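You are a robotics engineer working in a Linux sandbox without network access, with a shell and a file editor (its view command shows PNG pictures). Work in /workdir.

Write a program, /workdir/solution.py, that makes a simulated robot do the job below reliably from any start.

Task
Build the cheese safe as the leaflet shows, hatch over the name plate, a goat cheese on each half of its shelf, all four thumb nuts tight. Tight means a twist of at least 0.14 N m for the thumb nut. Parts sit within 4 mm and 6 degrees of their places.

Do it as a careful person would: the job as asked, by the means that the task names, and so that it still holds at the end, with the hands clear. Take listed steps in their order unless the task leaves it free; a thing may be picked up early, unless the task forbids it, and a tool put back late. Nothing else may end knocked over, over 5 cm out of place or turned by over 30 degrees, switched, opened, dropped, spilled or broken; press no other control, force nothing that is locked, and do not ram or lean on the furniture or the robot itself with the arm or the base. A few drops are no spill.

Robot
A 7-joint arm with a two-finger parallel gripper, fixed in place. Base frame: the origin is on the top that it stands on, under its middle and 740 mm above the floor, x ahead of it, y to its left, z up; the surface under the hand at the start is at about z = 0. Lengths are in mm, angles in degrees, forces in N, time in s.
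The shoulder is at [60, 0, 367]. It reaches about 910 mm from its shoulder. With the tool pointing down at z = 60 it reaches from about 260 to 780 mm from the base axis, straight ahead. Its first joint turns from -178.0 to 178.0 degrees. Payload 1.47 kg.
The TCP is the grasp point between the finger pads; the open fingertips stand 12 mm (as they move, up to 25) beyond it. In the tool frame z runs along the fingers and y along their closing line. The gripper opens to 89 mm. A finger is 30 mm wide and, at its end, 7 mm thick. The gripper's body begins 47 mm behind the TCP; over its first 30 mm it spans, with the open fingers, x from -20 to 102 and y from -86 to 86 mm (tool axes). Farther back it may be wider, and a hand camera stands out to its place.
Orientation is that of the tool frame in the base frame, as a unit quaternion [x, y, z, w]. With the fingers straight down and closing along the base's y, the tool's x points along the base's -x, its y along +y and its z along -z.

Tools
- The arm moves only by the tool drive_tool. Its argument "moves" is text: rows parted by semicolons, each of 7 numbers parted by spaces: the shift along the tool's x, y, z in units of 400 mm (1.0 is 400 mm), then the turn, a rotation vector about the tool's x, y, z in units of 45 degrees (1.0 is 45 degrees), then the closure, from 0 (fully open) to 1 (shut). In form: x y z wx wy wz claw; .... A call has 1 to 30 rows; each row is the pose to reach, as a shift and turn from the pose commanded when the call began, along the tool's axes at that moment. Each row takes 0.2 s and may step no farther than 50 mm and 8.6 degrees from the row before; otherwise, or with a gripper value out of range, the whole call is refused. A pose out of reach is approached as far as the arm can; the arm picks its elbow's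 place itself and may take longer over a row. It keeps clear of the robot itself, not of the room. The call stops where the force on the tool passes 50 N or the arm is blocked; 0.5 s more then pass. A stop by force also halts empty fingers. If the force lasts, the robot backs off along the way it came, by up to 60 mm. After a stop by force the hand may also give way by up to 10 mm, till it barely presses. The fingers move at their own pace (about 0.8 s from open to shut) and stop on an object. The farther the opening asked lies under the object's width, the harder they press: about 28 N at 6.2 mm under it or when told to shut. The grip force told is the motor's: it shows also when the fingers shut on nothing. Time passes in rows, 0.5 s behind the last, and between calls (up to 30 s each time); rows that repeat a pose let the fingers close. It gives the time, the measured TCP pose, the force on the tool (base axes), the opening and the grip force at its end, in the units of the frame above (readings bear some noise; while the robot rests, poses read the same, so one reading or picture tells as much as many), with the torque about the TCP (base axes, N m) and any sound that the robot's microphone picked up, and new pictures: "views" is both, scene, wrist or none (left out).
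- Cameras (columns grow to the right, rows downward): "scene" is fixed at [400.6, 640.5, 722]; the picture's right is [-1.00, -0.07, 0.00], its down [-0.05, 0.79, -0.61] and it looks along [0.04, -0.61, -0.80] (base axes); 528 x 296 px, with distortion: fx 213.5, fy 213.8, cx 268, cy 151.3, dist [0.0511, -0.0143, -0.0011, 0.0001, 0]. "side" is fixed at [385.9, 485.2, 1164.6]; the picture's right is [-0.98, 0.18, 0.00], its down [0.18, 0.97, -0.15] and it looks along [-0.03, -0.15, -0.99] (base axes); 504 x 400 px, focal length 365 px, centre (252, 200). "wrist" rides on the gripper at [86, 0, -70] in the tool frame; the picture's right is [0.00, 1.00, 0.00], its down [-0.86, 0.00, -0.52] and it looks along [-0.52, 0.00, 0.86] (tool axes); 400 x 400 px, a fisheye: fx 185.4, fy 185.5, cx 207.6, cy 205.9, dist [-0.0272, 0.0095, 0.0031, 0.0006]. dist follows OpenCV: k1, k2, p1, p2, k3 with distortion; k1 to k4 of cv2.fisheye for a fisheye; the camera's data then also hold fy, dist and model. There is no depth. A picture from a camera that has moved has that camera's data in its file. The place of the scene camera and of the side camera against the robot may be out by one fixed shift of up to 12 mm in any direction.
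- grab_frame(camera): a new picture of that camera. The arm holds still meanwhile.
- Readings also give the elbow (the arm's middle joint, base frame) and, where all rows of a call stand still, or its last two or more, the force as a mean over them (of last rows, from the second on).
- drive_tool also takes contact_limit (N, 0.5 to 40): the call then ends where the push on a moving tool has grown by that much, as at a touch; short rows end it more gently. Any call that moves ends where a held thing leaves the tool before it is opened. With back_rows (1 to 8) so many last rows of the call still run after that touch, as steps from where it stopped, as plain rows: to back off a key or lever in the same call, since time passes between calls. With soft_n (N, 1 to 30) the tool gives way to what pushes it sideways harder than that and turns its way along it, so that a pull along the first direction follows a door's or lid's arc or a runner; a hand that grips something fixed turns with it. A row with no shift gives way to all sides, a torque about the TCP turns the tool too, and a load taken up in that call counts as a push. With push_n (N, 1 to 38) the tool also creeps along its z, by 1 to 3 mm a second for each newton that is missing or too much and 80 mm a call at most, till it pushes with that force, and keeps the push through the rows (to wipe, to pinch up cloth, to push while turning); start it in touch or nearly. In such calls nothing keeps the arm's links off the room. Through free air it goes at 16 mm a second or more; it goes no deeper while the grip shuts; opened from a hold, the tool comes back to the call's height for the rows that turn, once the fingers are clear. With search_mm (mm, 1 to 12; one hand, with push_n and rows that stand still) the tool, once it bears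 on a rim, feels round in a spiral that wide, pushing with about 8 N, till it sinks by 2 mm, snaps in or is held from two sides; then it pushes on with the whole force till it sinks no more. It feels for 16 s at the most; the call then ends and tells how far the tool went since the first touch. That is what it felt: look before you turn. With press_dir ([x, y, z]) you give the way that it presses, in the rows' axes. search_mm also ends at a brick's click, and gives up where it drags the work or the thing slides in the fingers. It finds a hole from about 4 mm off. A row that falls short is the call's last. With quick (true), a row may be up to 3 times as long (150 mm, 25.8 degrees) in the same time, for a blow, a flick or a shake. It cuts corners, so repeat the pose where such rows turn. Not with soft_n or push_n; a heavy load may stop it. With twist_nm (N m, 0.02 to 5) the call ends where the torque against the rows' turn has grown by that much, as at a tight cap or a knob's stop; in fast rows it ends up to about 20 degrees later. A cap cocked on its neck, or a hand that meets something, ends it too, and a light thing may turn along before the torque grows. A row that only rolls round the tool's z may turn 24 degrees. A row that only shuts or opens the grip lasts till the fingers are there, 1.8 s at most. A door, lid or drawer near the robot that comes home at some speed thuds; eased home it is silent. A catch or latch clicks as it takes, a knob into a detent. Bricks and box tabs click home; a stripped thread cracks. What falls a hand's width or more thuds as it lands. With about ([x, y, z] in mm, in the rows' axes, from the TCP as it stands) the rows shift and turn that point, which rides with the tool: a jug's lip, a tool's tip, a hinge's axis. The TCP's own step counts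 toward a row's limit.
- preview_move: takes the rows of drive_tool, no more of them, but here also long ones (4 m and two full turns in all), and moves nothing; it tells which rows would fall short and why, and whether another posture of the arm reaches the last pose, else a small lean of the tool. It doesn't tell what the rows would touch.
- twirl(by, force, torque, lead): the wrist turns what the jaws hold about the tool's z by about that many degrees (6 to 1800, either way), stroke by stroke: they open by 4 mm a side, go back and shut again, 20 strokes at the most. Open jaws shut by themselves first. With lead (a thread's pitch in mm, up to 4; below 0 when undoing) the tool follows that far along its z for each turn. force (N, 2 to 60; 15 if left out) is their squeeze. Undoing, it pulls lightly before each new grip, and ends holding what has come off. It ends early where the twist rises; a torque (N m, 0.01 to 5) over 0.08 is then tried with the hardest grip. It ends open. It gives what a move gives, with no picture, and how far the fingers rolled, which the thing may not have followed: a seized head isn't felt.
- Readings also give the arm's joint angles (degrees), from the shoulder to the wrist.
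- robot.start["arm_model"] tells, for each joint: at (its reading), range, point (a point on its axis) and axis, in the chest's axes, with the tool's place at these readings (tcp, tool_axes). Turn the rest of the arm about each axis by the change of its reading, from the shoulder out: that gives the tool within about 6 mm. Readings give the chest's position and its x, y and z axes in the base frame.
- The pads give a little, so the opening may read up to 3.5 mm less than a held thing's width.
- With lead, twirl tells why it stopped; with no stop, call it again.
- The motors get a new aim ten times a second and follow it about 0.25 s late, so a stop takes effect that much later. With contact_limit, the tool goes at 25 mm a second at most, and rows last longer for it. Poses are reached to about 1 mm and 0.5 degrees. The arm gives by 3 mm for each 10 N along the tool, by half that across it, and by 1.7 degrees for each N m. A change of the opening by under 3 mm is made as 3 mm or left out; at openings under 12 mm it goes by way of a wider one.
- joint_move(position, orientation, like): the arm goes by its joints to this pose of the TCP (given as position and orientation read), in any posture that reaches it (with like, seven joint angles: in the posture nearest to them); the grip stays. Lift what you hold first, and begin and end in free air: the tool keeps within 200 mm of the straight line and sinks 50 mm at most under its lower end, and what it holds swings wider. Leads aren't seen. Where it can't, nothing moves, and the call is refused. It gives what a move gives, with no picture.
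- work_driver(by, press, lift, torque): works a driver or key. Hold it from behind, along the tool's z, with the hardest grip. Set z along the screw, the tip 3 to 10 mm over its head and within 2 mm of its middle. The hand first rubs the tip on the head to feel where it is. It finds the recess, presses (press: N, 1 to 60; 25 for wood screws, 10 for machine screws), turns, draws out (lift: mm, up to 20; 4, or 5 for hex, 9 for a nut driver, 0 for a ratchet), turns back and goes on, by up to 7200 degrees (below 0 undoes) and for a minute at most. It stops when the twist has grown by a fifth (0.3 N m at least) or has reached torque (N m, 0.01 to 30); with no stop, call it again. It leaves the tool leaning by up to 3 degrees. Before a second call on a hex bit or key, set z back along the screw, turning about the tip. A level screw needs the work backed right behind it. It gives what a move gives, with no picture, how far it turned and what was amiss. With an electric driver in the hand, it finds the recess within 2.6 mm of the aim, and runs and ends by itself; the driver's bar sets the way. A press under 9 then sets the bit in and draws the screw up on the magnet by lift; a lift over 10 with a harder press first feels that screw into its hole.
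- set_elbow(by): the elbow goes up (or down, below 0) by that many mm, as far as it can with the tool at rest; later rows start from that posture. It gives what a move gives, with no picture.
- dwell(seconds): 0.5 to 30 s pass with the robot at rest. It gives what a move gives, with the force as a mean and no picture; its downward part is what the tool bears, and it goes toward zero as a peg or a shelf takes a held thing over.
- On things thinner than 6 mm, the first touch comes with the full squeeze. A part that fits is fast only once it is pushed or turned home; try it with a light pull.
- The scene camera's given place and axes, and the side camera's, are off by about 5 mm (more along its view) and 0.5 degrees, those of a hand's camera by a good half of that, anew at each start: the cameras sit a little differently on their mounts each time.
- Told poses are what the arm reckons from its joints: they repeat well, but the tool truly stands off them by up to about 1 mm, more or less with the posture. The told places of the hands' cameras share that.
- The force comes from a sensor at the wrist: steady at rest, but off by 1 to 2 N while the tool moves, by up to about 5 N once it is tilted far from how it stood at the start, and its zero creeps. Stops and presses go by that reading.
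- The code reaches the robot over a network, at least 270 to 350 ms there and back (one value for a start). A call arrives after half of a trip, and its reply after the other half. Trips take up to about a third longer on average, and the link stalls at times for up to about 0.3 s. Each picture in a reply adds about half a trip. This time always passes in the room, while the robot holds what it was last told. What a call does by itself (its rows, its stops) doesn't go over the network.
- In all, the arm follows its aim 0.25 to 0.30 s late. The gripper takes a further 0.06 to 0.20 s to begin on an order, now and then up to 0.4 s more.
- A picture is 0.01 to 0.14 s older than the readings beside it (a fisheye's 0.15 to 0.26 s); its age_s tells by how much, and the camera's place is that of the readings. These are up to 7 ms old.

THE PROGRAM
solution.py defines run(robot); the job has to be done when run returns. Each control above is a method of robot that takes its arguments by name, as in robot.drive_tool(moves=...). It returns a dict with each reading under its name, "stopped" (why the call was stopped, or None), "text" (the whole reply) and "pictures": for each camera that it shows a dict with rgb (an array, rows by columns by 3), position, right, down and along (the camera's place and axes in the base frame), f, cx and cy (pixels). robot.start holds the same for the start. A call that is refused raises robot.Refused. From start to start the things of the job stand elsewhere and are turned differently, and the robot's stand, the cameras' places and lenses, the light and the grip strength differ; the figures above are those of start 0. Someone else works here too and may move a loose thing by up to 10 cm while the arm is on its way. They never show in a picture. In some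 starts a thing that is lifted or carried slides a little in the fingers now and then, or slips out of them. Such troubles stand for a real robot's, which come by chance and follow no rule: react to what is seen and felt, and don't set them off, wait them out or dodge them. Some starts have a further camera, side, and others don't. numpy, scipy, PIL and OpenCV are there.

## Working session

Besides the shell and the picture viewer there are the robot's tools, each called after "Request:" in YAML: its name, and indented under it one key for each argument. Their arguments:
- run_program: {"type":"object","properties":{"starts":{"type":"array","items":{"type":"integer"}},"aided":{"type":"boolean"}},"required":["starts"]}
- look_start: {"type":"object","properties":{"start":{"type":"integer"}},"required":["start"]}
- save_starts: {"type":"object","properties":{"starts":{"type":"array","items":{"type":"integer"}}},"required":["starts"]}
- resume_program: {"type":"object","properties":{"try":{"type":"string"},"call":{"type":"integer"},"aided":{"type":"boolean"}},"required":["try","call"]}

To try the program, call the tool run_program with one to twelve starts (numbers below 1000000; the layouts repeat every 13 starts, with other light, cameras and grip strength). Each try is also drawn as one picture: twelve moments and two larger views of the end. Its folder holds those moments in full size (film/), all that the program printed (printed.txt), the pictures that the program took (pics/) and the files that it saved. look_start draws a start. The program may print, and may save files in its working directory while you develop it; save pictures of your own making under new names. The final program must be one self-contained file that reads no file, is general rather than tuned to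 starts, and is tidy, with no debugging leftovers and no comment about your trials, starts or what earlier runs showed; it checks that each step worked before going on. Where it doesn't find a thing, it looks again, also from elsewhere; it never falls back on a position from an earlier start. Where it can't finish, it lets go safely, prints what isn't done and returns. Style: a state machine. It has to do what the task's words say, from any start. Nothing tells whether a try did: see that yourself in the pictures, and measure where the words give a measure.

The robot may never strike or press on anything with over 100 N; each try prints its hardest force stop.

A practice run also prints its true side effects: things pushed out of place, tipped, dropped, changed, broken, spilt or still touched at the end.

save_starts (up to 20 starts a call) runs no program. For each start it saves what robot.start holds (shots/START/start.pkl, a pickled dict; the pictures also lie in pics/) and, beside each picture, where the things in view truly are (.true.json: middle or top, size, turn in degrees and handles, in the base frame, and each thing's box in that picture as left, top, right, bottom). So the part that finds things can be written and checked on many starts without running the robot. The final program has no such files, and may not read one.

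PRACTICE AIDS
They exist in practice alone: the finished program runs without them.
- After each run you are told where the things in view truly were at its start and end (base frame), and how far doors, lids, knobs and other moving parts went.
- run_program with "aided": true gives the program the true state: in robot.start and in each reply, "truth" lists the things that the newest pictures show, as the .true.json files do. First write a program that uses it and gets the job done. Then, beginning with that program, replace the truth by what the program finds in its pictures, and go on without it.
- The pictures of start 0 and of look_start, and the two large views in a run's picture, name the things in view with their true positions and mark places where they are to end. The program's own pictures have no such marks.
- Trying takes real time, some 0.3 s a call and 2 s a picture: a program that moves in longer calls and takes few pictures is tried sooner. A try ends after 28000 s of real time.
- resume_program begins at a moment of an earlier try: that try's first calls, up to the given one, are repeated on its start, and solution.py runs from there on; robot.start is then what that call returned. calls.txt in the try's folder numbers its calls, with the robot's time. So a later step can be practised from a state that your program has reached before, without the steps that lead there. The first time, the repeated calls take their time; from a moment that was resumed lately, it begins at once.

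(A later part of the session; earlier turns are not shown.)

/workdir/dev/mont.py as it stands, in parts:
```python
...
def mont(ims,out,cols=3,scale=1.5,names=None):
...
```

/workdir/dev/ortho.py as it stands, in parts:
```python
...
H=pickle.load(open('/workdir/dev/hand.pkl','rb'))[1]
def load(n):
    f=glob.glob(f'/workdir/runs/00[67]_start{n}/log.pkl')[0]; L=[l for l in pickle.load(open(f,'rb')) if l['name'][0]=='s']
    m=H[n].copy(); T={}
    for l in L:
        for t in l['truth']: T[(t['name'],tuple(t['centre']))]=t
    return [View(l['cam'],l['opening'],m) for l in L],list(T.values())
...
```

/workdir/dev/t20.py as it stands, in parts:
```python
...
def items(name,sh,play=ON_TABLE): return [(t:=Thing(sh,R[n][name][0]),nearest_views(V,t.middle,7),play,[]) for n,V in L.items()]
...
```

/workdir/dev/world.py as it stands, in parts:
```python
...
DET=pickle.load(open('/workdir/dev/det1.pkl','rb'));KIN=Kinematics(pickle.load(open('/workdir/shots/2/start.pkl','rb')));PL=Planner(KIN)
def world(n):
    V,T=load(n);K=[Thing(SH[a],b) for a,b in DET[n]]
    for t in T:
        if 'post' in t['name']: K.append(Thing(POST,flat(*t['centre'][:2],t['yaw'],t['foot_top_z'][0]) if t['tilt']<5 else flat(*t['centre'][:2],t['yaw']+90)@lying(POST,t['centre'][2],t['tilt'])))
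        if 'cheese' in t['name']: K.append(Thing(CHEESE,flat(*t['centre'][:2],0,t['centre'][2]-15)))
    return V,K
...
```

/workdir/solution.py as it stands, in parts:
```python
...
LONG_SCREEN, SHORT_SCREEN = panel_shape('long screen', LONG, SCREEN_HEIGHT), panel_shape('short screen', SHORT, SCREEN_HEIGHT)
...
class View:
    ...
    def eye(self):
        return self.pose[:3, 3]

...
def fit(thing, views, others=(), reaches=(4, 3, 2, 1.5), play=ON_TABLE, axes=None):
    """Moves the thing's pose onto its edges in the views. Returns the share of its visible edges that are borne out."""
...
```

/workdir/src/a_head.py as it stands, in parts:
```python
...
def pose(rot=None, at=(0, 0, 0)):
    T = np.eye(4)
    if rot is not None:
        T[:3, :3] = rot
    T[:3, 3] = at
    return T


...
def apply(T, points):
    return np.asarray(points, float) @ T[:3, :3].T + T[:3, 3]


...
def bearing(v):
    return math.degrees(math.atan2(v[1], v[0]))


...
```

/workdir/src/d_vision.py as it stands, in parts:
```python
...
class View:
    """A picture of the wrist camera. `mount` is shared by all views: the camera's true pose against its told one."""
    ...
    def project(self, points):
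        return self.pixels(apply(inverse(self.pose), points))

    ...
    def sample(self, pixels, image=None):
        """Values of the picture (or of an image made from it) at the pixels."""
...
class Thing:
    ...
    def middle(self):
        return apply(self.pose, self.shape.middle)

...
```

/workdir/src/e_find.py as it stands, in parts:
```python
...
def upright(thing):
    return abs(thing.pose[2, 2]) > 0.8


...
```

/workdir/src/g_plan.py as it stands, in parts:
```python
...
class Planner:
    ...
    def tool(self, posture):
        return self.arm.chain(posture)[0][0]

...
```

```bash
cd /workdir; cat dev/arm1.py; cat dev/common.py dev/ortho.py dev/world.py; cat dev/mk.sh; cat dev/t9.py
```

```text
import pickle,time
Rot=Rotation
np.set_printoptions(precision=2,suppress=True,linewidth=170)
class A1:
    def __init__(s,robot):
        s.r=robot; s.k=Kin(robot.start); s.take(robot.start); s.aim=s.T.copy(); s.op=s.last['opening']; s.mount=np.eye(4); s.log=[]; s.truth=robot.start.get('truth',[])
    def take(s,d):
        s.last=d; s.T=pose(Rot.from_quat(d['orientation']).as_matrix(),d['position']); s.q=np.array(d['joint angles']); return d
    def say(s,tag):
        d=s.last; e=untwist(inverse(s.aim)@s.T)
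        print(tag,s.T[:3,3],'err',s.T[:3,3]-s.aim[:3,3],np.degrees(e[3:]).round(1),'F',d['force'],'M',d['wrist_torque'],'op',d['opening'],d['finger_force'],(d['stopped'] or '')[:60])
    def go(s,T=None,op=None,step=40,hold=0,tag='go',text=False,**kw):
        T=s.aim if T is None else T
        if op is not None: s.op=op
        d,a=apart(s.aim,T); n=max(1,math.ceil(d/step),math.ceil(a/8))
        w=untwist(inverse(s.aim)@T)
        rows=['%.6f %.6f %.6f %.6f %.6f %.6f %.4f'%(*(w[:3]*i/n/400),*(np.degrees(w[3:])*i/n/45),np.clip(1-s.op/88.9,0,1)) for i in list(range(1,n+1))+[n]*hold]
        d=s.take(s.r.drive_tool(moves='; '.join(rows),**kw)); s.aim=T
        s.say(tag)
        if text: print('   |',[l for l in d['text'].split('\n') if not l.startswith(('clock','position','orient','force','wrist_t','opening','finger_f','joint a','elbow','chest','truth'))])
        if d['stopped'] or 'push_n' in kw or 'soft_n' in kw: s.aim=s.T.copy()
        return d
    def jm(s,T):
        q=s.k.best(T[:3,3],T[:3,:3],s.q)
        if q is None: print('no ik',T[:3,3]); return
        s.take(s.r.joint_move(position=[float(v) for v in T[:3,3]],orientation=[float(v) for v in Rot.from_matrix(T[:3,:3]).as_quat()],like=[float(v) for v in q])); s.aim=T; s.say('jm')
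    def look(s,name=''):
        d=s.r.grab_frame(camera='wrist'); c=d['pictures']['wrist']; s.truth=d.get('truth',[])
        s.log.append(dict(name=name,cam=c,T=s.T,truth=s.truth,opening=s.last['opening'],q=s.q)); pickle.dump(s.log,open('log.pkl','wb'))
        return View(c,s.last['opening'],s.mount)
    def side(s,name='',cam='scene'):
        s.r.grab_frame(camera=cam)
def show(t): return '%s %s yaw %.2f tilt %.2f'%(t.shape.name,t.pose[:3,3],bearing(t.pose[:3,0]),angle(t.pose[:3,2],Z))
def vp(T): 
    v=untwist(T); return np.r_[v[:3],np.degrees(v[3:])]
def view_pose(at,yaw,dist,lean=0):
    """tool pose with the camera's axis through `at` from dist"""
    T=downward((0,0,0),yaw,lean); C=T@CAMERA
    T[:3,3]=np.asarray(at)-C[:3,2]*dist-C[:3,3]; return T
def ld(run,mount):
    return {l['name']:View(l['cam'],l['opening'],mount) for l in pickle.load(open('/workdir/runs/%s/log.pkl'%run,'rb'))}
def setup(robot):
    robot.start.setdefault('arm_model',None)
    st=pickle.load(open('/workdir/shots/2/start.pkl','rb'))
    a=A1.__new__(A1); a.r=robot; a.k=Kin(st); a.mount=np.eye(4); a.log=[]
    a.take(robot.start if 'position' in robot.start else robot.dwell(seconds=.5)); a.aim=a.T.copy(); a.op=a.last['opening']
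    V=ld('008_start2',a.mount); V=[V[k] for k in V if k[0]=='b']
    base=Thing(BASE,flat(428,-19,135)); a.mount[:]=pickle.load(open('/workdir/dev/hand.pkl','rb'))[1][2]; fit(base,V,reaches=(8,6,4,3,2,1.5),play=((30,30,1),(.2,.2,20)))
    return a,base
def rel(a,v,T):
    """aim that brings the camera-told tool to T"""
    return a.aim@inverse(v.tool)@T
def inhand(v,shape,held,others=()):
    t=Thing(shape,v.tool@held); s=fit(t,[v],others,play=((2,2,1),(1,2,1)) if shape is POST else ((.15,1,.15),(1,.1,1)),axes=v.tool); h=inverse(v.tool)@t.pose
    print('inhand %.2f'%s,h[:3,3],'d',vp(inverse(held)@h)); return h
def pick(a,t,G,op,others=(),up=40,lift=None,name='',close=0,play=((30,30,.5),(.3,.3,20))):
    """G: tool in thing frame"""
    T=t.pose@G
    hi=T@shift(0,0,-up); top=hi.copy(); top[2,3]=max(260,hi[2,3])
    a.jm(top@turn(Z,90) if a.k.best(top[:3,3],(top@turn(Z,90))[:3,:3]) is not None else top@turn(Z,-90)); W=[a.look(name+'0')]; a.jm(top); a.go(hi,op=op); W.append(a.look(name+'1'))
    print('fit',fit(t,W,others,reaches=(6,4,3,2,1.5),play=play),show(t))
    a.go(rel(a,W[-1],t.pose@G),step=15,contact_limit=10); a.go(op=close); v=a.look(name+'2')
    held=inverse(v.tool)@t.pose
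    a.go(shift(0,0,lift or 40)@a.aim,step=15); held=inhand(a.look(name+'3'),t.shape,held)
    return held

def put(a,base,things,shape,held,rel_slot,above,op,name,soft=2,limit=12):
    slot=base.pose@rel_slot
    hi=slot@shift(0,0,above+6)@inverse(held); a.go(shift(0,0,max(0,hi[2,3]+15-a.aim[2,3]))@a.aim)
    a.jm(shift(0,0,15)@hi); a.go(hi); v=a.look(name); held=inhand(v,shape,held)
    b=Thing(BASE,base.pose); print(fit(b,[v],things[1:]+[Thing(shape,v.tool@held)],play=((1,1,.3),(.1,.1,.3))),vp(inverse(base.pose)@b.pose))
    slot=b.pose@rel_slot
    a.go(rel(a,v,slot@shift(0,0,above+2)@inverse(held)),step=10)
    P=lambda dz: a.aim@held@shift(0,0,dz)@inverse(held)
    z0=a.aim[2,3]
    a.go(P(-10),step=3,contact_limit=limit,hold=2)
    if a.last['stopped']: a.look(name+'x'); a.go(hold=3,push_n=10,search_mm=3,text=True)
    left=above+2-(z0-a.T[2,3])
    a.go(P(-left-4),step=10,contact_limit=limit)
    print('left',above+2-(z0-a.T[2,3])); a.look(name+'y')
    a.go(op=op); a.go(shift(0,0,max(30,230-a.aim[2,3]))@a.aim); things.append(Thing(shape,slot))
def lying(x,y,yaw,z=9.,tilt=90): return flat(x,y,yaw,z)@turn(Y,tilt)@shift(0,0,-14)
def findnut(views,xy,play=((6,6,.5),(20,3,20))):
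    R=[]
    for yaw in range(0,360,30):
        t=Thing(NUT,lying(*xy,yaw)); R.append((fit(t,views,reaches=(6,4,3,2),play=play,axes=flat(0,0,yaw)),t))
    R.sort(key=lambda r:-r[0]); t=R[0][1]; flip=max([s for s,u in R if u.pose[:3,2]@t.pose[:3,2]<0],default=0)
    print('nut %.2f flip %.2f'%(R[0][0],flip),t.middle,'yaw %.1f tilt %.1f'%(bearing(t.pose[:3,2]),angle(t.pose[:3,2],Z))); return t
import sys,pickle,glob,json,time; sys.path.insert(0,'/workdir/dev')
from mont import mont
import os
for f in sorted(glob.glob('/workdir/src/*.py'))+['/workdir/dev/viz.py']: exec(compile(open(f).read(),f,'exec'))
np.set_printoptions(precision=2,suppress=True,linewidth=160)
def survey(n):
    f=glob.glob(f'/workdir/runs/00[67]_start{n}/log.pkl')[0]; L=[l for l in pickle.load(open(f,'rb')) if l['name'][0]=='s']
    mount=np.eye(4); T={}
    for l in L:
        for t in l['truth']: T[(t['name'],tuple(t['centre']))]=t
    return [View(l['cam'],l['opening'],mount) for l in L],list(T.values())
exec(open('/workdir/dev/common.py').read())
H=pickle.load(open('/workdir/dev/hand.pkl','rb'))[1]
def load(n):
    f=glob.glob(f'/workdir/runs/00[67]_start{n}/log.pkl')[0]; L=[l for l in pickle.load(open(f,'rb')) if l['name'][0]=='s']
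    m=H[n].copy(); T={}
    for l in L:
        for t in l['truth']: T[(t['name'],tuple(t['centre']))]=t
    return [View(l['cam'],l['opening'],m) for l in L],list(T.values())
def ortho(V,z,step=2.5):
    xs=np.arange(-350,950,step);ys=np.arange(-650,750,step)
    P=np.stack(np.broadcast_arrays(xs[None],ys[::-1,None],z),-1).astype(float)
    acc=0;W=0
    for v in V:
        px=v.project(P); d=np.linalg.norm(P-v.eye,axis=-1); w=v.shows(px)*(300/d)**12
        acc=acc+v.sample(px)*w[...,None];W=W+w
    return np.clip(acc/(W[...,None]+1e-12),0,255).astype(np.uint8)
if __name__=='__main__' and len(sys.argv)>1:
    mont([ortho(load(int(n))[0],0) for n in sys.argv[1:]],'v/a.png',3,1,sys.argv[1:])
exec(open('/workdir/dev/ortho.py').read().split("if __name__")[0])
I=np.eye(4);SH={s.name:s for s in (BASE,ROOF,SHELF,RACK,TRAY,LEAFLET,LONG_SCREEN,SHORT_SCREEN,HATCH)}
DET=pickle.load(open('/workdir/dev/det1.pkl','rb'));KIN=Kinematics(pickle.load(open('/workdir/shots/2/start.pkl','rb')));PL=Planner(KIN)
def world(n):
    V,T=load(n);K=[Thing(SH[a],b) for a,b in DET[n]]
    for t in T:
        if 'post' in t['name']: K.append(Thing(POST,flat(*t['centre'][:2],t['yaw'],t['foot_top_z'][0]) if t['tilt']<5 else flat(*t['centre'][:2],t['yaw']+90)@lying(POST,t['centre'][2],t['tilt'])))
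        if 'cheese' in t['name']: K.append(Thing(CHEESE,flat(*t['centre'][:2],0,t['centre'][2]-15)))
    return V,K
def why(g,t,K):
    K=[k for k in K if k is not t];O=Obstacles(K);tool=t.pose@g.tool;r=O.hand_room(tool,g.opening)
    if r<2.5:
        h=hand_shape(round(g.opening));P=apply(inverse(tool),O.points);d=h.distance(P);w=min(K+[STAND],key=lambda k:k.distance(O.points[d.argmin()][None])[0])
        return 'hand:'+(w.shape.name[:5] if d.min()<2.5 else 'table')
    P=KIN.postures([tool])[0]
    if not P: return 'ik'
    e=PL._empty_way(g,tool,t,O);l=PL._loaded_way(g,tool,O,O)
    if not e or e[1]<2.5: return 'empty'
    if not l or l[1]<2.5: return 'loaded'
    o='follow'
    for q in P:
        if min(O.arm_room(b,T,g.opening) for b,T in zip(*KIN.balls(q)))<12: o='arm';continue
        if not PL._follow(q,e[0],O,g.opening,None): o='f-empty';continue
        if not PL._follow(q,l[0],O,g.width,g): o='f-load';continue
        return 'ok'
    return o
def plan_view(K,c,half=260,px=520,extra=()):
    im=np.full((px,px,3),255,np.uint8);s=px/2/half
    P=np.vstack([k.skin for k in K+[STAND]]);P=P[np.argsort(P[:,2])]
    col=cv2.applyColorMap(np.clip(P[:,2]*1.3,0,255).astype(np.uint8)[:,None],cv2.COLORMAP_JET)[:,0,::-1]
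    def uv(p): return (int((p[0]-c[0])*s+px/2),int(px/2-(p[1]-c[1])*s))
    for p,k in zip(P,col): cv2.circle(im,uv(p),1,k.tolist(),-1)
    for E in extra:
        for p in E: cv2.circle(im,uv(p),1,(0,0,0),-1)
    return im
#!/bin/bash
cd /workdir; cat src/a_head.py src/b_shape.py src/c_parts.py src/d_vision.py dev/kin0.py dev/arm1.py "$@" > solution.py
exec(open('/workdir/dev/common.py').read())
exec(open('/workdir/dev/kin0.py').read()); exec(open('/workdir/dev/arm1.py').read())
import copy
M0=pickle.load(open('dev/mounts0.pkl','rb'));SH={s.name:s for s in (BASE,POST,ROOF,SHELF)}
SEG=np.array([[(-14,44.45,8),(-14,44.45,-22)],[(-11,44.45,11),(10,44.45,11)],[(15,47.8,11.5),(15,51.2,11.5)],[(15,52.3,9.5),(15,52.6,-2.5)],[(15,53.5,-8),(15,53.5,-25)],
 [(25,2,-47.4),(25,28,-47.4)],[(20,51.4,-55),(20,52.4,-62)],[(21,37,-47.8),(20,44.5,-47.8)]],float)
def hand(SEG):
    s=Shape('hand',2.);own=[]
    for side in (1,-1):
        for i,(a,b) in enumerate(SEG):
            n0=len(s.points);s.line(a*(1,side,1),b*(1,side,1),step=1 if i in(2,6,7) else 2);n=len(s.points)-n0
            own+=[(i,side,(j+.5)/n) for j in range(n)]
    s.middle=np.zeros(3);s.radius=1;return s,np.array(own)
D={}
for n,(m,th) in M0.items():
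    f=glob.glob(f'/workdir/runs/00[67]_start{n}/log.pkl')[0]; L=[l for l in pickle.load(open(f,'rb')) if l['name'][0]=='s']
    V=[View(l['cam'],l['opening'],m) for l in L];h=copy.copy(V[0]);h.rgb=np.mean([v.rgb for v in V],0);h.usable=np.ones((400,400),bool);h.grain=1.
    D[n]=(m,V,h,[Thing(SH[a],b) for a,b in th])
S0=SEG.copy();K=SEG.size
for reach in (6,5,4,3,2,2,1.5,1.5,1.5,1.5):
    N=K+6*len(D);A=np.zeros((N,N));b=np.zeros(N);s,own=hand(SEG)
    for i in range(len(SEG)):
        t=unit(SEG[i,1]-SEG[i,0]);sd=.8 if i<5 else 4
        for e in (0,1):
            sl=slice(6*i+3*e,6*i+3*e+3);I=np.eye(3)/sd**2+np.outer(t,t)*100;A[sl,sl]+=I;b[sl]+=I@(S0[i,e]-SEG[i,e])
    EH=[];back=[]
    for c,(n,(m,V,h,things)) in enumerate(D.items()):
        sl=np.arange(6)+K+6*c;play=np.r_[2,2,5.,np.radians([.3]*3)];A[sl,sl]+=1/play**2;b[sl]-=untwist(m)/play**2
        M=Match(Thing(s,h.tool),h,reach);e,rt,rc=M.rates(h.tool);G=np.zeros((M.count,N));G[:,sl]=rc
        for r,(i,side,u) in enumerate(own[M.index]):
            i=int(i);g=rt[r,:3]*(1,side,1);G[r,6*i:6*i+3]=g*(1-u);G[r,6*i+3:6*i+6]=g*u
        w=M.weight/(1+(e/(.45*reach))**2)**2;A+=G.T@(G*w[:,None]);b+=G.T@(w*e);EH.append((own[M.index][:,0],e))
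        for t in things:
            a=np.zeros((12,12));bb=np.zeros(12);info=stiffness(t.pose,(30,30,1.),(.25,.25,20));a[6:,6:]=info;bb[6:]=-info@untwist(inverse(flat(*t.pose[:2,3],bearing(t.pose[:3,0])))@t.pose)
            for v in V:
                if np.linalg.norm(v.eye-t.middle)>550: continue
                M=Match(t,v,min(reach,3),things)
                if not M.count: continue
                e,rt,rc=M.rates(t.pose);G=np.c_[rc,rt];w=.05*M.weight/(1+(e/(.45*min(reach,3)))**2)**2;a+=G.T@(G*w[:,None]);bb+=G.T@(w*e)
            Ki=np.linalg.inv(a[6:,6:]);A[np.ix_(sl,sl)]+=a[:6,:6]-a[:6,6:]@Ki@a[6:,:6];b[sl]+=bb[:6]-a[:6,6:]@Ki@bb[6:];back.append((t,sl,Ki,a[6:,:6],bb[6:]))
    x=np.linalg.solve(A,b);SEG+=x[:K].reshape(SEG.shape)
    for c,(n,(m,V,h,things)) in enumerate(D.items()): m[:]=m@twist(x[K+6*c:K+6*c+6])
    for t,sl,Ki,a,bb in back: t.pose=t.pose@twist(Ki@(bb-a@x[sl]))
ids=np.concatenate([a for a,e in EH]);E=np.concatenate([e for a,e in EH]);print([round(float(np.median(np.abs(E[ids==i]))),3) for i in range(len(SEG))])
print(np.round(SEG,2).tolist());sd=np.sqrt(np.diag(np.linalg.inv(A)));print(sd[K:K+6]*[1,1,1,57,57,57])
for n,(m,V,h,things) in D.items(): print(n,vp(m),np.mean([t.pose[2,3] for t in things]).round(2),things[0].shape.name,things[0].pose[:2,2]*57.3)
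pickle.dump((SEG,{n:d[0] for n,d in D.items()}),open('dev/hand.pkl','wb'))
mont([overlay(D[n][2],[Thing(hand(SEG)[0],D[n][2].tool)],4,(55,360,215,375)) for n in (5,8)],'v/a.png',1,1)
```

View /workdir/start0/pics/000_side.png

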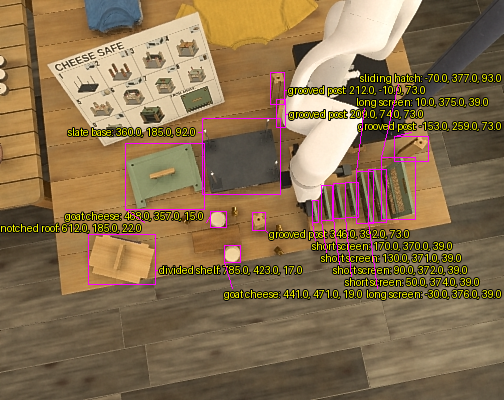

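```bash
cd /workdir; cat dev/t22.py dev/t28.py dev/t26.py dev/viz.py dev/m.py dev/mont.py; ls runs; ls shots; cat shots/0/pics/*side*.true.json | head -c 2500
```

```text
exec(open('/workdir/dev/ortho.py').read().split("if __name__")[0])
I=np.eye(4)
def lying(shape,z,tilt=90): return shift(z=z)@turn(Y,tilt)@shift(*-shape.middle)
R={}
for n in map(int,sys.argv[1:]):
    V,T=load(n);t0=time.time();M=Maps(V,(250,-60),800,4.);K=[];o=''
    for sh,rest,hs,per in ((BASE,I,[25],180),(ROOF,I,[10,43],360),(SHELF,I,[8,33],360),(FULL_RACK,I,[28,72,180],360),(TRAY,I,[20],180),(LEAFLET,LEANING_BACK,[5,267],360)):
        C=M.peaks(sh,rest,hs,4 if sh is LEAFLET else 2,per)
        F=[(s+fit(t,nearest_views(V,t.middle,6),K,reaches=(6,4,3,2)),t) for s,t in C];F.sort(key=lambda r:-r[0]);t=F[0][1]
        o+=' %s %.2f/%.2f'%(sh.name,F[0][0],F[1][0])
        if sh is FULL_RACK: t.shape=RACK;K+=[Thing(p,t.pose@flat(x,0,90,6)) for x,p in zip(RACK_SLOTS,RACKED)]
        K.append(t)
    R[n]=[(t.shape.name,t.pose) for t in K];print(n,o,K[-1].pose[:2,3],'%.1f'%(time.time()-t0))
pickle.dump(R,open('dev/det1.pkl','wb'))
exec(open('/workdir/dev/world.py').read())
R={}
for n in map(int,sys.argv[1:]):
    V,T=load(n);t0=time.time();K=[Thing(SH[a],b) for a,b in DET[n]];P=np.array([t['centre'] for t in T if 'post' in t['name']]);C=np.array([t['centre'] for t in T if 'cheese' in t['name']])
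    lo,hi=np.min([k.middle for k in K if k.shape is not LEAFLET],0),np.max([k.middle for k in K if k.shape is not LEAFLET],0)
    M=Maps(V,(lo+hi)/2,(hi-lo)[:2].max()/2+260,2.5);o=''
    F=[]
    for s,t in search(POST,M,K+[STAND],12):
        W=nearest_views(V,t.middle,5);settle(t,W,K,(4,3))
        sup,t=max(((settle(u:=Thing(POST,T_),W,K,(2,1.5)),u) for T_ in variants(t)),key=lambda r:r[0]);F.append((s+sup,s,sup,t))
    F.sort(key=lambda r:-r[0]);got=[]
    for a,s,sup,t in F:
        if all(t.gap(u)>-3 for u in got): got.append(t);o+=' %.2f+%.2f%s'%(s,sup,'(%.0f)'%d if (d:=np.linalg.norm(P-t.middle,axis=1).min())<10 else '')
        if len(got)==6: break
    K+=got[:4];o+=' |'
    F=search(CHEESE,M,K,4)
    for s,t in F: o+=' %.2f+%.2f'%(s,settle(t,nearest_views(V,t.middle,5),K))+('(%.0f t%.0f)'%(d,angle(t.pose[:3,2],Z)) if (d:=np.linalg.norm(C-t.middle,axis=1).min())<20 else '')
    K+=[t for s,t in F[:2]];o+=' |'
    F=search(NUT,M,K,7);o+=' '.join('%.2f'%s for s,t in F);N=[t for s,t in F[:4]]
    F=search(BOARD,M,[k for k in K if k.shape is not CHEESE],25);F=sorted([(settle(t,nearest_views(V,t.middle,5),K),i,t) for i,(s,t) in enumerate(F)],key=lambda r:-r[0])
    o+=' | '+' '.join('%.2f#%d'%r[:2] for r in F[:3]);K+=N+[F[0][2]]
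    R[n]=[(t.shape.name,t.pose) for t in K]
    print(n,o,'%.0fs'%(time.time()-t0))
pickle.dump(R,open('dev/det2.pkl','wb'))
exec(open('/workdir/dev/world.py').read())
from collections import Counter
for n in map(int,sys.argv[1:]):
    V,K=world(n)
    for t in K:
        if t.shape in (POST,SHELF,LONG_SCREEN):
            G=moving_grasps(t)
            if t.shape is LONG_SCREEN: G=G[-8:]
            C=Counter(why(g,t,K) for g in G)
            if C['ok']<1: print(n,t.shape.name,t.middle.round(),'yaw %d'%bearing(t.pose[:3,0 if upright(t) else 2]),dict(C))
def overlay(view,things,scale=3,crop=None,match=True,others=None):
    im=cv2.resize(np.clip(view.rgb,0,255).astype(np.uint8),None,fx=scale,fy=scale,interpolation=cv2.INTER_CUBIC)
    pts=[]
    for t in things:
        m=Match(t,view,1.5,others if others is not None else things)
        for p,s in zip(m.pixels,m.strength):
            cv2.circle(im,tuple(np.round(((p+.5)*scale-.5)*16).astype(int).tolist()),12,(255,0,0) if s>0 else (0,0,255),-1,cv2.LINE_AA,4)
        pts+=list(m.pixels)
    if crop=='auto' and pts:
        pts=np.array(pts);lo=np.maximum(pts.min(0)-12,0).astype(int);hi=(pts.max(0)+12).astype(int);crop=(lo[0],hi[0],lo[1],hi[1])
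    if crop and crop!='auto': im=im[int(crop[2]*scale):int(crop[3]*scale),int(crop[0]*scale):int(crop[1]*scale)]
    return im
exec(open('/workdir/dev/common.py').read())
L=pickle.load(open(sys.argv[1]+'/log.pkl','rb')); names=sys.argv[4:]
L=[l for l in L if not names or l['name'] in names]
mont([l['cam']['rgb'] for l in L],'/workdir/v/a.png',int(sys.argv[2]),float(sys.argv[3]),[l['name'] for l in L])
import sys,pickle,cv2,numpy as np
def mont(ims,out,cols=3,scale=1.5,names=None):
    o=[]
    for i,im in enumerate(ims):
        im=cv2.resize(np.ascontiguousarray(im[:,:,::-1]),None,fx=scale,fy=scale,interpolation=cv2.INTER_CUBIC)
        if names: cv2.putText(im,str(names[i]),(5,18),0,.6,(0,0,255),2)
        o.append(im)
    h=max(i.shape[0] for i in o);w=max(i.shape[1] for i in o)
    o=[np.pad(i,((0,h-i.shape[0]),(0,w-i.shape[1]),(0,0))) for i in o]
    while len(o)%cols:o.append(o[0]*0)
    cv2.imwrite(out,np.vstack([np.hstack(o[i:i+cols]) for i in range(0,len(o),cols)]))
002_start6
003_start0
004_start0
005_start4
006_start1
006_start2
006_start3
006_start5
006_start6
006_start7
007_start10
007_start11
007_start12
007_start13
007_start4
007_start8
007_start9
008_start2
009_start2
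010_start2
011_start2
012_start2
013_start2
014_start2
015_start2
016_start2
017_start2
0
1
10
11
12
13
14
15
16
17
18
19
2
3
4
5
6
7
8
9
{"time_s": 0.0, "things": [{"name": "slate base", "centre": [360.0, 185.0, 92.0], "size": [228.0, 172.0, 184.0], "yaw": -180.0, "tilt": 0, "foot_top_z": [0.0, 184.0], "box": [202, 118, 280, 194]}, {"name": "grooved post", "centre": [346.0, 392.0, 73.0], "size": [30.0, 30.0, 145.0], "yaw": -169.0, "tilt": 0, "foot_top_z": [0.0, 145.0], "box": [252, 212, 265, 230]}, {"name": "grooved post", "centre": [209.0, 74.0, 73.0], "size": [30.0, 30.0, 145.0], "yaw": 161.0, "tilt": 0, "foot_top_z": [0.0, 145.0], "box": [276, 99, 285, 127]}, {"name": "grooved post", "centre": [-153.0, 259.0, 73.0], "size": [30.0, 30.0, 145.0], "yaw": -137.0, "tilt": 0, "foot_top_z": [0.0, 145.0], "box": [394, 136, 428, 161]}, {"name": "grooved post", "centre": [212.0, -10.0, 73.0], "size": [30.0, 30.0, 145.0], "yaw": 5.0, "tilt": 0, "foot_top_z": [0.0, 145.0], "box": [270, 72, 284, 104]}, {"name": "short screen", "centre": [170.0, 370.0, 39.0], "size": [102.0, 8.0, 66.0], "yaw": -92.0, "tilt": 0, "foot_top_z": [6.0, 72.0], "box": [312, 200, 318, 222]}, {"name": "short screen", "centre": [130.0, 371.0, 39.0], "size": [102.0, 8.0, 66.0], "yaw": -92.0, "tilt": 0, "foot_top_z": [6.0, 72.0], "box": [321, 185, 332, 220]}, {"name": "short screen", "centre": [90.0, 372.0, 39.0], "size": [102.0, 8.0, 66.0], "yaw": -92.0, "tilt": 0, "foot_top_z": [6.0, 72.0], "box": [333, 183, 345, 218]}, {"name": "short screen", "centre": [50.0, 374.0, 39.0], "size": [102.0, 8.0, 66.0], "yaw": -92.0, "tilt": 0, "foot_top_z": [6.0, 72.0], "box": [345, 182, 358, 217]}, {"name": "long screen", "centre": [10.0, 375.0, 39.0], "size": [158.0, 8.0, 66.0], "yaw": -92.0, "tilt": 0, "foot_top_z": [6.0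, 72.0], "box": [356, 171, 373, 223]}, {"name": "long screen", "centre": [-30.0, 376.0, 39.0], "size": [158.0, 8.0, 66.0], "yaw": -92.0, "tilt": 0, "foot_top_z": [6.0, 72.0], "box": [368, 169, 386, 222]}, {"name": "sliding hatch", "centre": [-70.0, 377.0, 93.0], "size": [158.0, 10.0, 174.0], "yaw": -92.0, "tilt": 0, "foot_top_z": [6.0, 180.0], "box": [381, 157, 415, 219]}, {"name": "divided shelf", "centre": [785.0, 423.0, 17.0], "size": [188.0, 122.0, 34.0], "yaw": -23.0, "tilt": 0, "foot_top_z": [0.0, 34.0], "box": [88, 234, 155, 284]}, {"name": "goat cheese", "centre": [468.0, 357.0, 15.0], "size": [50.0, 50.0, 30.0], "yaw": 100.0, "tilt": 0, "foot_top_z": [0.0, 30.0], "box": [210, 211, 226, 227]}, {"name": "goat cheese", "centre": [441.0, 471.0, 19.0], "size": [50.0, 50.0, 30.0], "yaw": -164.0, "tilt": 12, "foot_top_z": [
```

```bash
cd /workdir; df -h . | tail -1; ls runs/017_start2 runs/017_start2/pics | head -30; head -c 700 runs/017_start2/pics/$(ls runs/017_start2/pics | grep json | head -1); echo; head -c 900 runs/017_start2/calls.txt; tail -n 3 runs/017_start2/calls.txt | cut -c1-250
cat > /tmp/a.py <<'E'
exec(open('/workdir/dev/world.py').read())
for n in range(1,14):
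    V,K=world(n);o=''
    for t in K:
        if t.shape in (SHORT_SCREEN,LONG_SCREEN): continue
        d=t.middle[:2]-(60,0);o+=' %s %d@%d%s'%(t.shape.name[:2],np.hypot(*d),bearing(d),'' if upright(t) else 'L')
    print(n,o)
print([ (v.eye.round(),v.tool[:3,2].round(1)) for v in V[:3]])
for n in range(0,20,3): s=pickle.load(open(f'shots/{n}/start.pkl','rb'));print(s['position'],s['joint angles'])
print(KIN.low,KIN.high)
E
python /tmp/a.py
```

```text
/dev/vda        252G  1.9G   80G   3% /
runs/017_start2:
calls.txt
film
film.png
held.pkl
log.pkl
pics
printed.txt
solution.py

runs/017_start2/pics:
263_wrist.json
263_wrist.png
268_wrist.json
268_wrist.png
270_wrist.json
270_wrist.png
273_wrist.json
273_wrist.png
276_wrist.json
276_wrist.png
278_wrist.json
278_wrist.png
282_wrist.json
282_wrist.png
284_wrist.json
284_wrist.png
288_wrist.json
288_wrist.png
291_wrist.json
{"position": [692.5, 158.4, 51.8], "right": [0.0015, -1.0, 0.0014], "down": [-0.4052, 0.0007, 0.9142], "along": [-0.9142, -0.0019, -0.4052], "f": 185.4, "cx": 207.6, "cy": 205.9, "fy": 185.5, "dist": [-0.0272, 0.0095, 0.0031, 0.0006], "model": "fisheye", "age_s": 0.183}
1 0.9 s drive_tool
2 7.6 s joint_move
3 8.0 s grab_frame
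4 11.1 s joint_move
5 11.5 s grab_frame
6 14.5 s joint_move
7 14.9 s grab_frame
8 17.9 s joint_move
9 18.3 s grab_frame
10 21.7 s joint_move
11 22.1 s grab_frame
12 25.1 s joint_move
13 25.5 s grab_frame
14 27.0 s drive_tool
15 27.3 s grab_frame
16 29.1 s drive_tool
17 29.4 s grab_frame
18 31.1 s drive_tool
19 31.5 s grab_frame
20 33.0 s drive_tool
21 33.4 s grab_frame
22 35.8 s drive_tool
23 36.1 s grab_frame
24 40.7 s joint_move
25 41.1 s grab_frame
26 42.8 s drive_tool
27 43.1 s grab_frame
28 45.2 s drive_tool
29 45.5 s grab_frame
30 52.2 s drive_tool
31 52.6 s grab_frame
32 54.6 s drive_tool
33 55.0 s grab_frame
34 56.7 s drive_tool
35 58.1 s drive_tool
36 59.5 s drive_tool
37 59.9 s grab_frame
38 62.1 s drive_tool
39 65.1 s joint_move
40 65.5 s grab_frame
41 67.1 s drive_tool
42 67.5 s grab_frame
43 70.9 s drive_tool
44 72.6 s239 389.6 s grab_frame
240 390.9 s drive_tool
241 391.3 s grab_frame
1  ba 237@-13 ro 541@-20 sh 697@-10 ha 396@65 ra 371@47 tr 212@62 le 587@-51 po 188@16L po 346@114L po 298@93L po 455@71 ch 504@0 ch 456@15
2  ba 369@-2 ro 604@-23 sh 747@-8 ha 436@65 ra 410@49 tr 254@47 le 557@-56 po 473@12 po 525@26 po 543@34 po 517@68 ch 607@-4 ch 678@4
3  ba 259@-8 ro 559@-21 sh 718@-4 ha 483@71 ra 433@58 tr 256@57 le 552@-52 po 384@-18 po 324@96L po 266@63 po 536@79 ch 618@8 ch 514@17
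4  ba 443@26 ro 678@17 sh 828@26 ha 370@93 ra 367@74 tr 229@58 le 655@-8 po 291@119 po 310@9 po 225@20 po 141@32 ch 755@37 ch 522@49
5  ba 354@-60 ro 637@-71 sh 737@-58 ha 342@20 ra 327@0 tr 187@-8 le 531@-99 po 213@42L po 190@-80 po 129@-2 po 196@19 ch 609@-45 ch 545@-37
6  ba 398@0 ro 606@-19 sh 752@-9 ha 447@63 ra 435@48 tr 275@50 le 616@-48 po 274@30 po 184@21L po 277@54L po 371@81 ch 667@0 ch 636@9
7  ba 385@-6 ro 666@-25 sh 792@-12 ha 421@59 ra 408@42 tr 256@36 le 579@-50 po 207@28L po 218@3 po 373@71L po 298@82 ch 548@0 ch 659@6
8  ba 323@-19 ro 601@-18 sh 807@-12 ha 421@59 ra 408@42 tr 256@36 le 635@-49 po 430@71 po 381@7 po 447@-2 po 344@76 ch 596@15 ch 642@-6
9  ba 425@-57 ro 679@-68 sh 831@-58 ha 371@4 ra 380@-13 tr 236@-16 le 734@-90 po 272@-78 po 250@25 po 201@-82 po 229@7 ch 674@-45 ch 581@-37
10  ba 376@9 ro 710@16 sh 840@28 ha 337@95 ra 347@75 tr 230@58 le 707@-7 po 461@51 po 508@32 po 434@32 po 404@46 ch 525@47 ch 601@32
11  ba 357@-10 ro 664@-26 sh 796@-14 ha 420@59 ra 408@42 tr 255@36 le 635@-53 po 320@75 po 207@1 po 535@41 po 398@75 ch 662@-5 ch 589@0
12  ba 361@-2 ro 624@-23 sh 740@-10 ha 463@63 ra 433@48 tr 253@47 le 556@-50 po 539@23 po 436@79 po 321@88L po 260@99 ch 527@1 ch 605@12
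13  ba 352@31 ro 581@18 sh 838@30 ha 399@109 ra 374@91 tr 196@84 le 568@-13 po 485@53 po 166@26 po 335@129 po 152@-3 ch 542@41 ch 605@51
[(array([ 139., -442.,  454.]), array([-0.,  0., -1.])), (array([ 350., -343.,  420.]), array([-0.,  0., -1.])), (array([ 482., -154.,  420.]), array([-0., -0., -1.]))]
[236.9, 339.9, 272.0] [55.8, -12.6, 6.5, 139.8, 1.8, 52.7, -119.0]
[369.1, 130.9, 317.7] [65.5, -32.9, -37.4, 142.4, -21.1, 66.4, -138.4]
[455.5, -82.4, 298.3] [-100.5, -54.3, 70.9, 129.0, 51.1, 80.8, 127.5]
[425.5, -242.5, 351.1] [-29.3, -6.7, -4.1, 120.3, -0.5, 66.4, 146.9]
[375.6, 145.3, 338.3] [56.4, -27.7, -27.7, 138.3, -13.5, 67.2, -143.1]
[286.0, 284.2, 291.6] [43.2, -18.4, 7.8, 141.5, 3.0, 56.7, -131.0]
[462.5, 16.7, 271.7] [82.3, -34.6, -72.9, 133.8, -37.4, 63.3, -148.2]
[-175. -116. -175.   24. -175.  -95. -175.] [175. 118. 175. 181. 175. 178. 175.]
```

```bash
cd /workdir; python - <<'E'
import pickle
for r in ('004_start0','012_start2','014_start2','011_start2'):
    L=pickle.load(open(f'runs/{r}/log.pkl','rb'));print(r,[(l['name'],[round(x) for x in l['cam']['position']]) for l in L][:60])
E
```

```text
004_start0 [('leaf_350_-5', [462, -79, 325]), ('leaf_260_-5', [551, -62, 326]), ('leaf_160_-5', [649, -44, 326]), ('leaf_70_-5', [738, -27, 327]), ('leaf_70_85', [731, 16, 248]), ('leaf_160_85', [642, -1, 248]), ('leaf_245_85', [559, -16, 247]), ('leaf_245_160', [553, 19, 181]), ('leaf_160_160', [636, 36, 182]), ('leaf_70_160', [725, 52, 183]), ('post_top_11', [406, 403, 235]), ('post_over_11', [346, 391, 235]), ('post_top_101', [334, 451, 235]), ('post_over_101', [345, 391, 235]), ('post_top_-79', [357, 331, 235]), ('post_over_-79', [346, 392, 235]), ('nutA_30', [631, 365, 116]), ('nutA_-60', [607, 275, 116]), ('nutD_90', [301, 547, 115]), ('nutD_30', [358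, 515, 115]), ('base_90', [360, 291, 285]), ('rod_90', [454, 328, 270]), ('base_0', [466, 184, 284]), ('rod_0', [531, 251, 270]), ('base_-45', [435, 109, 285]), ('rod_-45', [509, 197, 270]), ('roof_90', [612, 241, 180]), ('roof_0', [668, 185, 179]), ('shelf', [741, 395, 197]), ('rack_0', [167, 371, 275]), ('rack2', [86, 371, 274]), ('rack3', [257, 370, 175])]
012_start2 [('s00', [455, 150, 328]), ('s01', [453, 270, 206]), ('s02', [459, 278, 166]), ('s03', [459, 278, 226]), ('i0', [313, -3, 331]), ('i0y', [315, -6, 201]), ('s10', [426, 179, 329]), ('s11', [426, 298, 205]), ('s12', [430, 306, 167]), ('s13', [430, 306, 226]), ('i1', [441, -128, 333]), ('i1x', [444, -132, 323]), ('i1y', [440, -133, 232]), ('s20', [318, 237, 328]), ('s21', [317, 358, 206]), ('s22', [320, 367, 166]), ('s23', [320, 368, 227]), ('i2', [360, -35, 331]), ('i2x', [358, -38, 323]), ('i2y', [344, -23, 302]), ('h0', [840, -74, 350]), ('h1', [840, -74, 165]), ('h2', [848, -66, 126]), ('h3', [848, -66, 166]), ('sh', [473, 30, 323]), ('shy', [475, 30, 300])]
014_start2 [('r0', [592, -383, 331]), ('r1', [702, -331, 156]), ('r2', [703, -330, 116]), ('r3', [702, -330, 146]), ('r4', [489, -77, 305]), ('r5', [489, -79, 298])]
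011_start2 [('s00', [471, 288, 329]), ('s01', [471, 287, 194]), ('s02', [469, 290, 154]), ('s03', [469, 290, 214]), ('i0', [301, -17, 319]), ('i0y', [304, -18, 173]), ('s10', [443, 316, 331]), ('s11', [442, 316, 194]), ('s12', [441, 318, 153]), ('s13', [441, 318, 213]), ('i1', [431, -142, 318]), ('i1y', [439, -138, 298]), ('s20', [333, 376, 330]), ('s21', [333, 376, 194]), ('s22', [334, 378, 152]), ('s23', [335, 377, 213]), ('i2', [350, -26, 320]), ('i2y', [345, -25, 179])]
```

```bash
cd /workdir; python - <<'E'
import pickle,sys
sys.path.insert(0,'dev');from mont import mont
A={l['name']:l['cam']['rgb'] for l in pickle.load(open('runs/012_start2/log.pkl','rb'))}
B={l['name']:l['cam']['rgb'] for l in pickle.load(open('runs/004_start0/log.pkl','rb'))}
mont([A['s20'],A['s21'],A['s23'],B['rack2'],A['i0'],A['i2']],'v/a.png',3,1.2)
E
```

```text
(no output)
```

View /workdir/v/a.png

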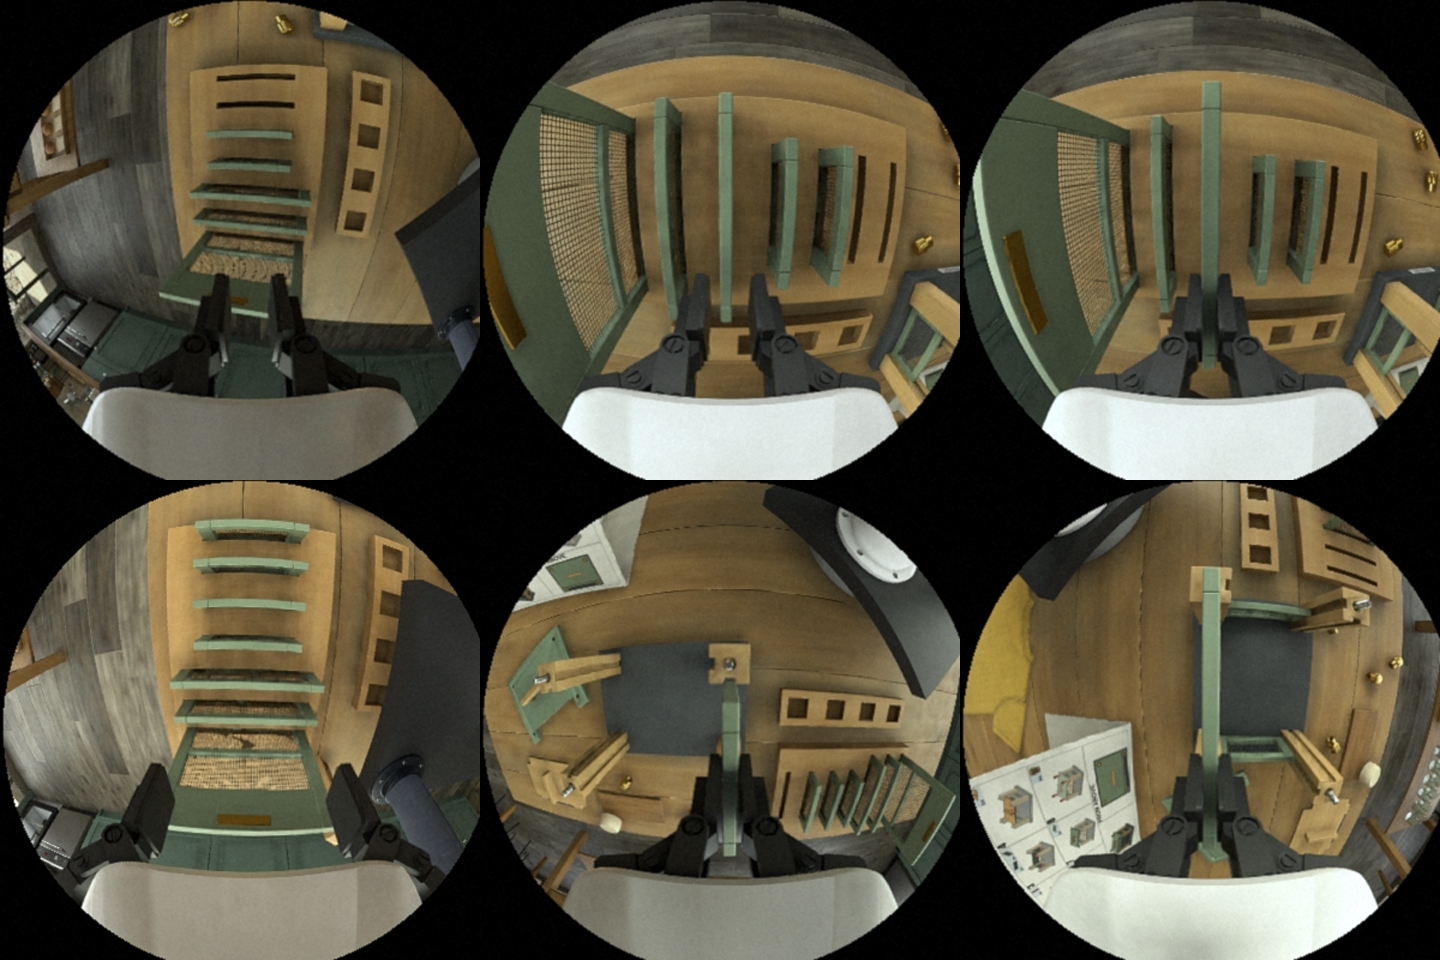

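```bash
cd /workdir; cat > /tmp/a.py <<'E'
exec(open('/workdir/dev/world.py').read())
L={l['name']:l for l in pickle.load(open('runs/012_start2/log.pkl','rb'))}
V={k:View(l['cam'],l['opening'],H[2].copy()) for k,l in L.items()}
h=[Thing(SH[a],b) for a,b in DET[2] if a=='hatch'][0]
print(fit(h,[V[k] for k in('s00','s10','s20','s21','s23','s11')],play=((3,3,1),(1,1,2))),h.pose[:3,3])
ims=[]
for k in ('s10','s11','s21','s23'):
    v=V[k];xs=np.arange(-85,85,.5);zs=np.arange(180,110,-.5)
    P=np.stack(np.broadcast_arrays(xs[None],5.5,zs[:,None]),-1).astype(float)
    im=np.clip(v.sample(v.project(apply(h.pose,P))),0,255).astype(np.uint8).copy()
    for z in (174,160,150,140): im[int((180-z)*2),::4]=255
    for x in (-25,0,25): im[::4,int((x+85)*2)]=255
    ims.append(im)
    print(v.sample(v.project(apply(h.pose,[[0,5.5,156],[50,4,156]]))))
mont(ims,'v/a.png',2,1.4)
E
python /tmp/a.py
```

```text
0.615433484529757 [239.   397.58   6.11]
[[62.52 65.15 50.02]
 [26.77 25.5  24.17]]
[[1.35 1.14 2.97]
 [0.45 0.   0.  ]]
[[70.42 76.46 56.1 ]
 [60.89 65.67 50.32]]
[[64.75 71.58 54.21]
 [60.23 65.75 50.18]]
```

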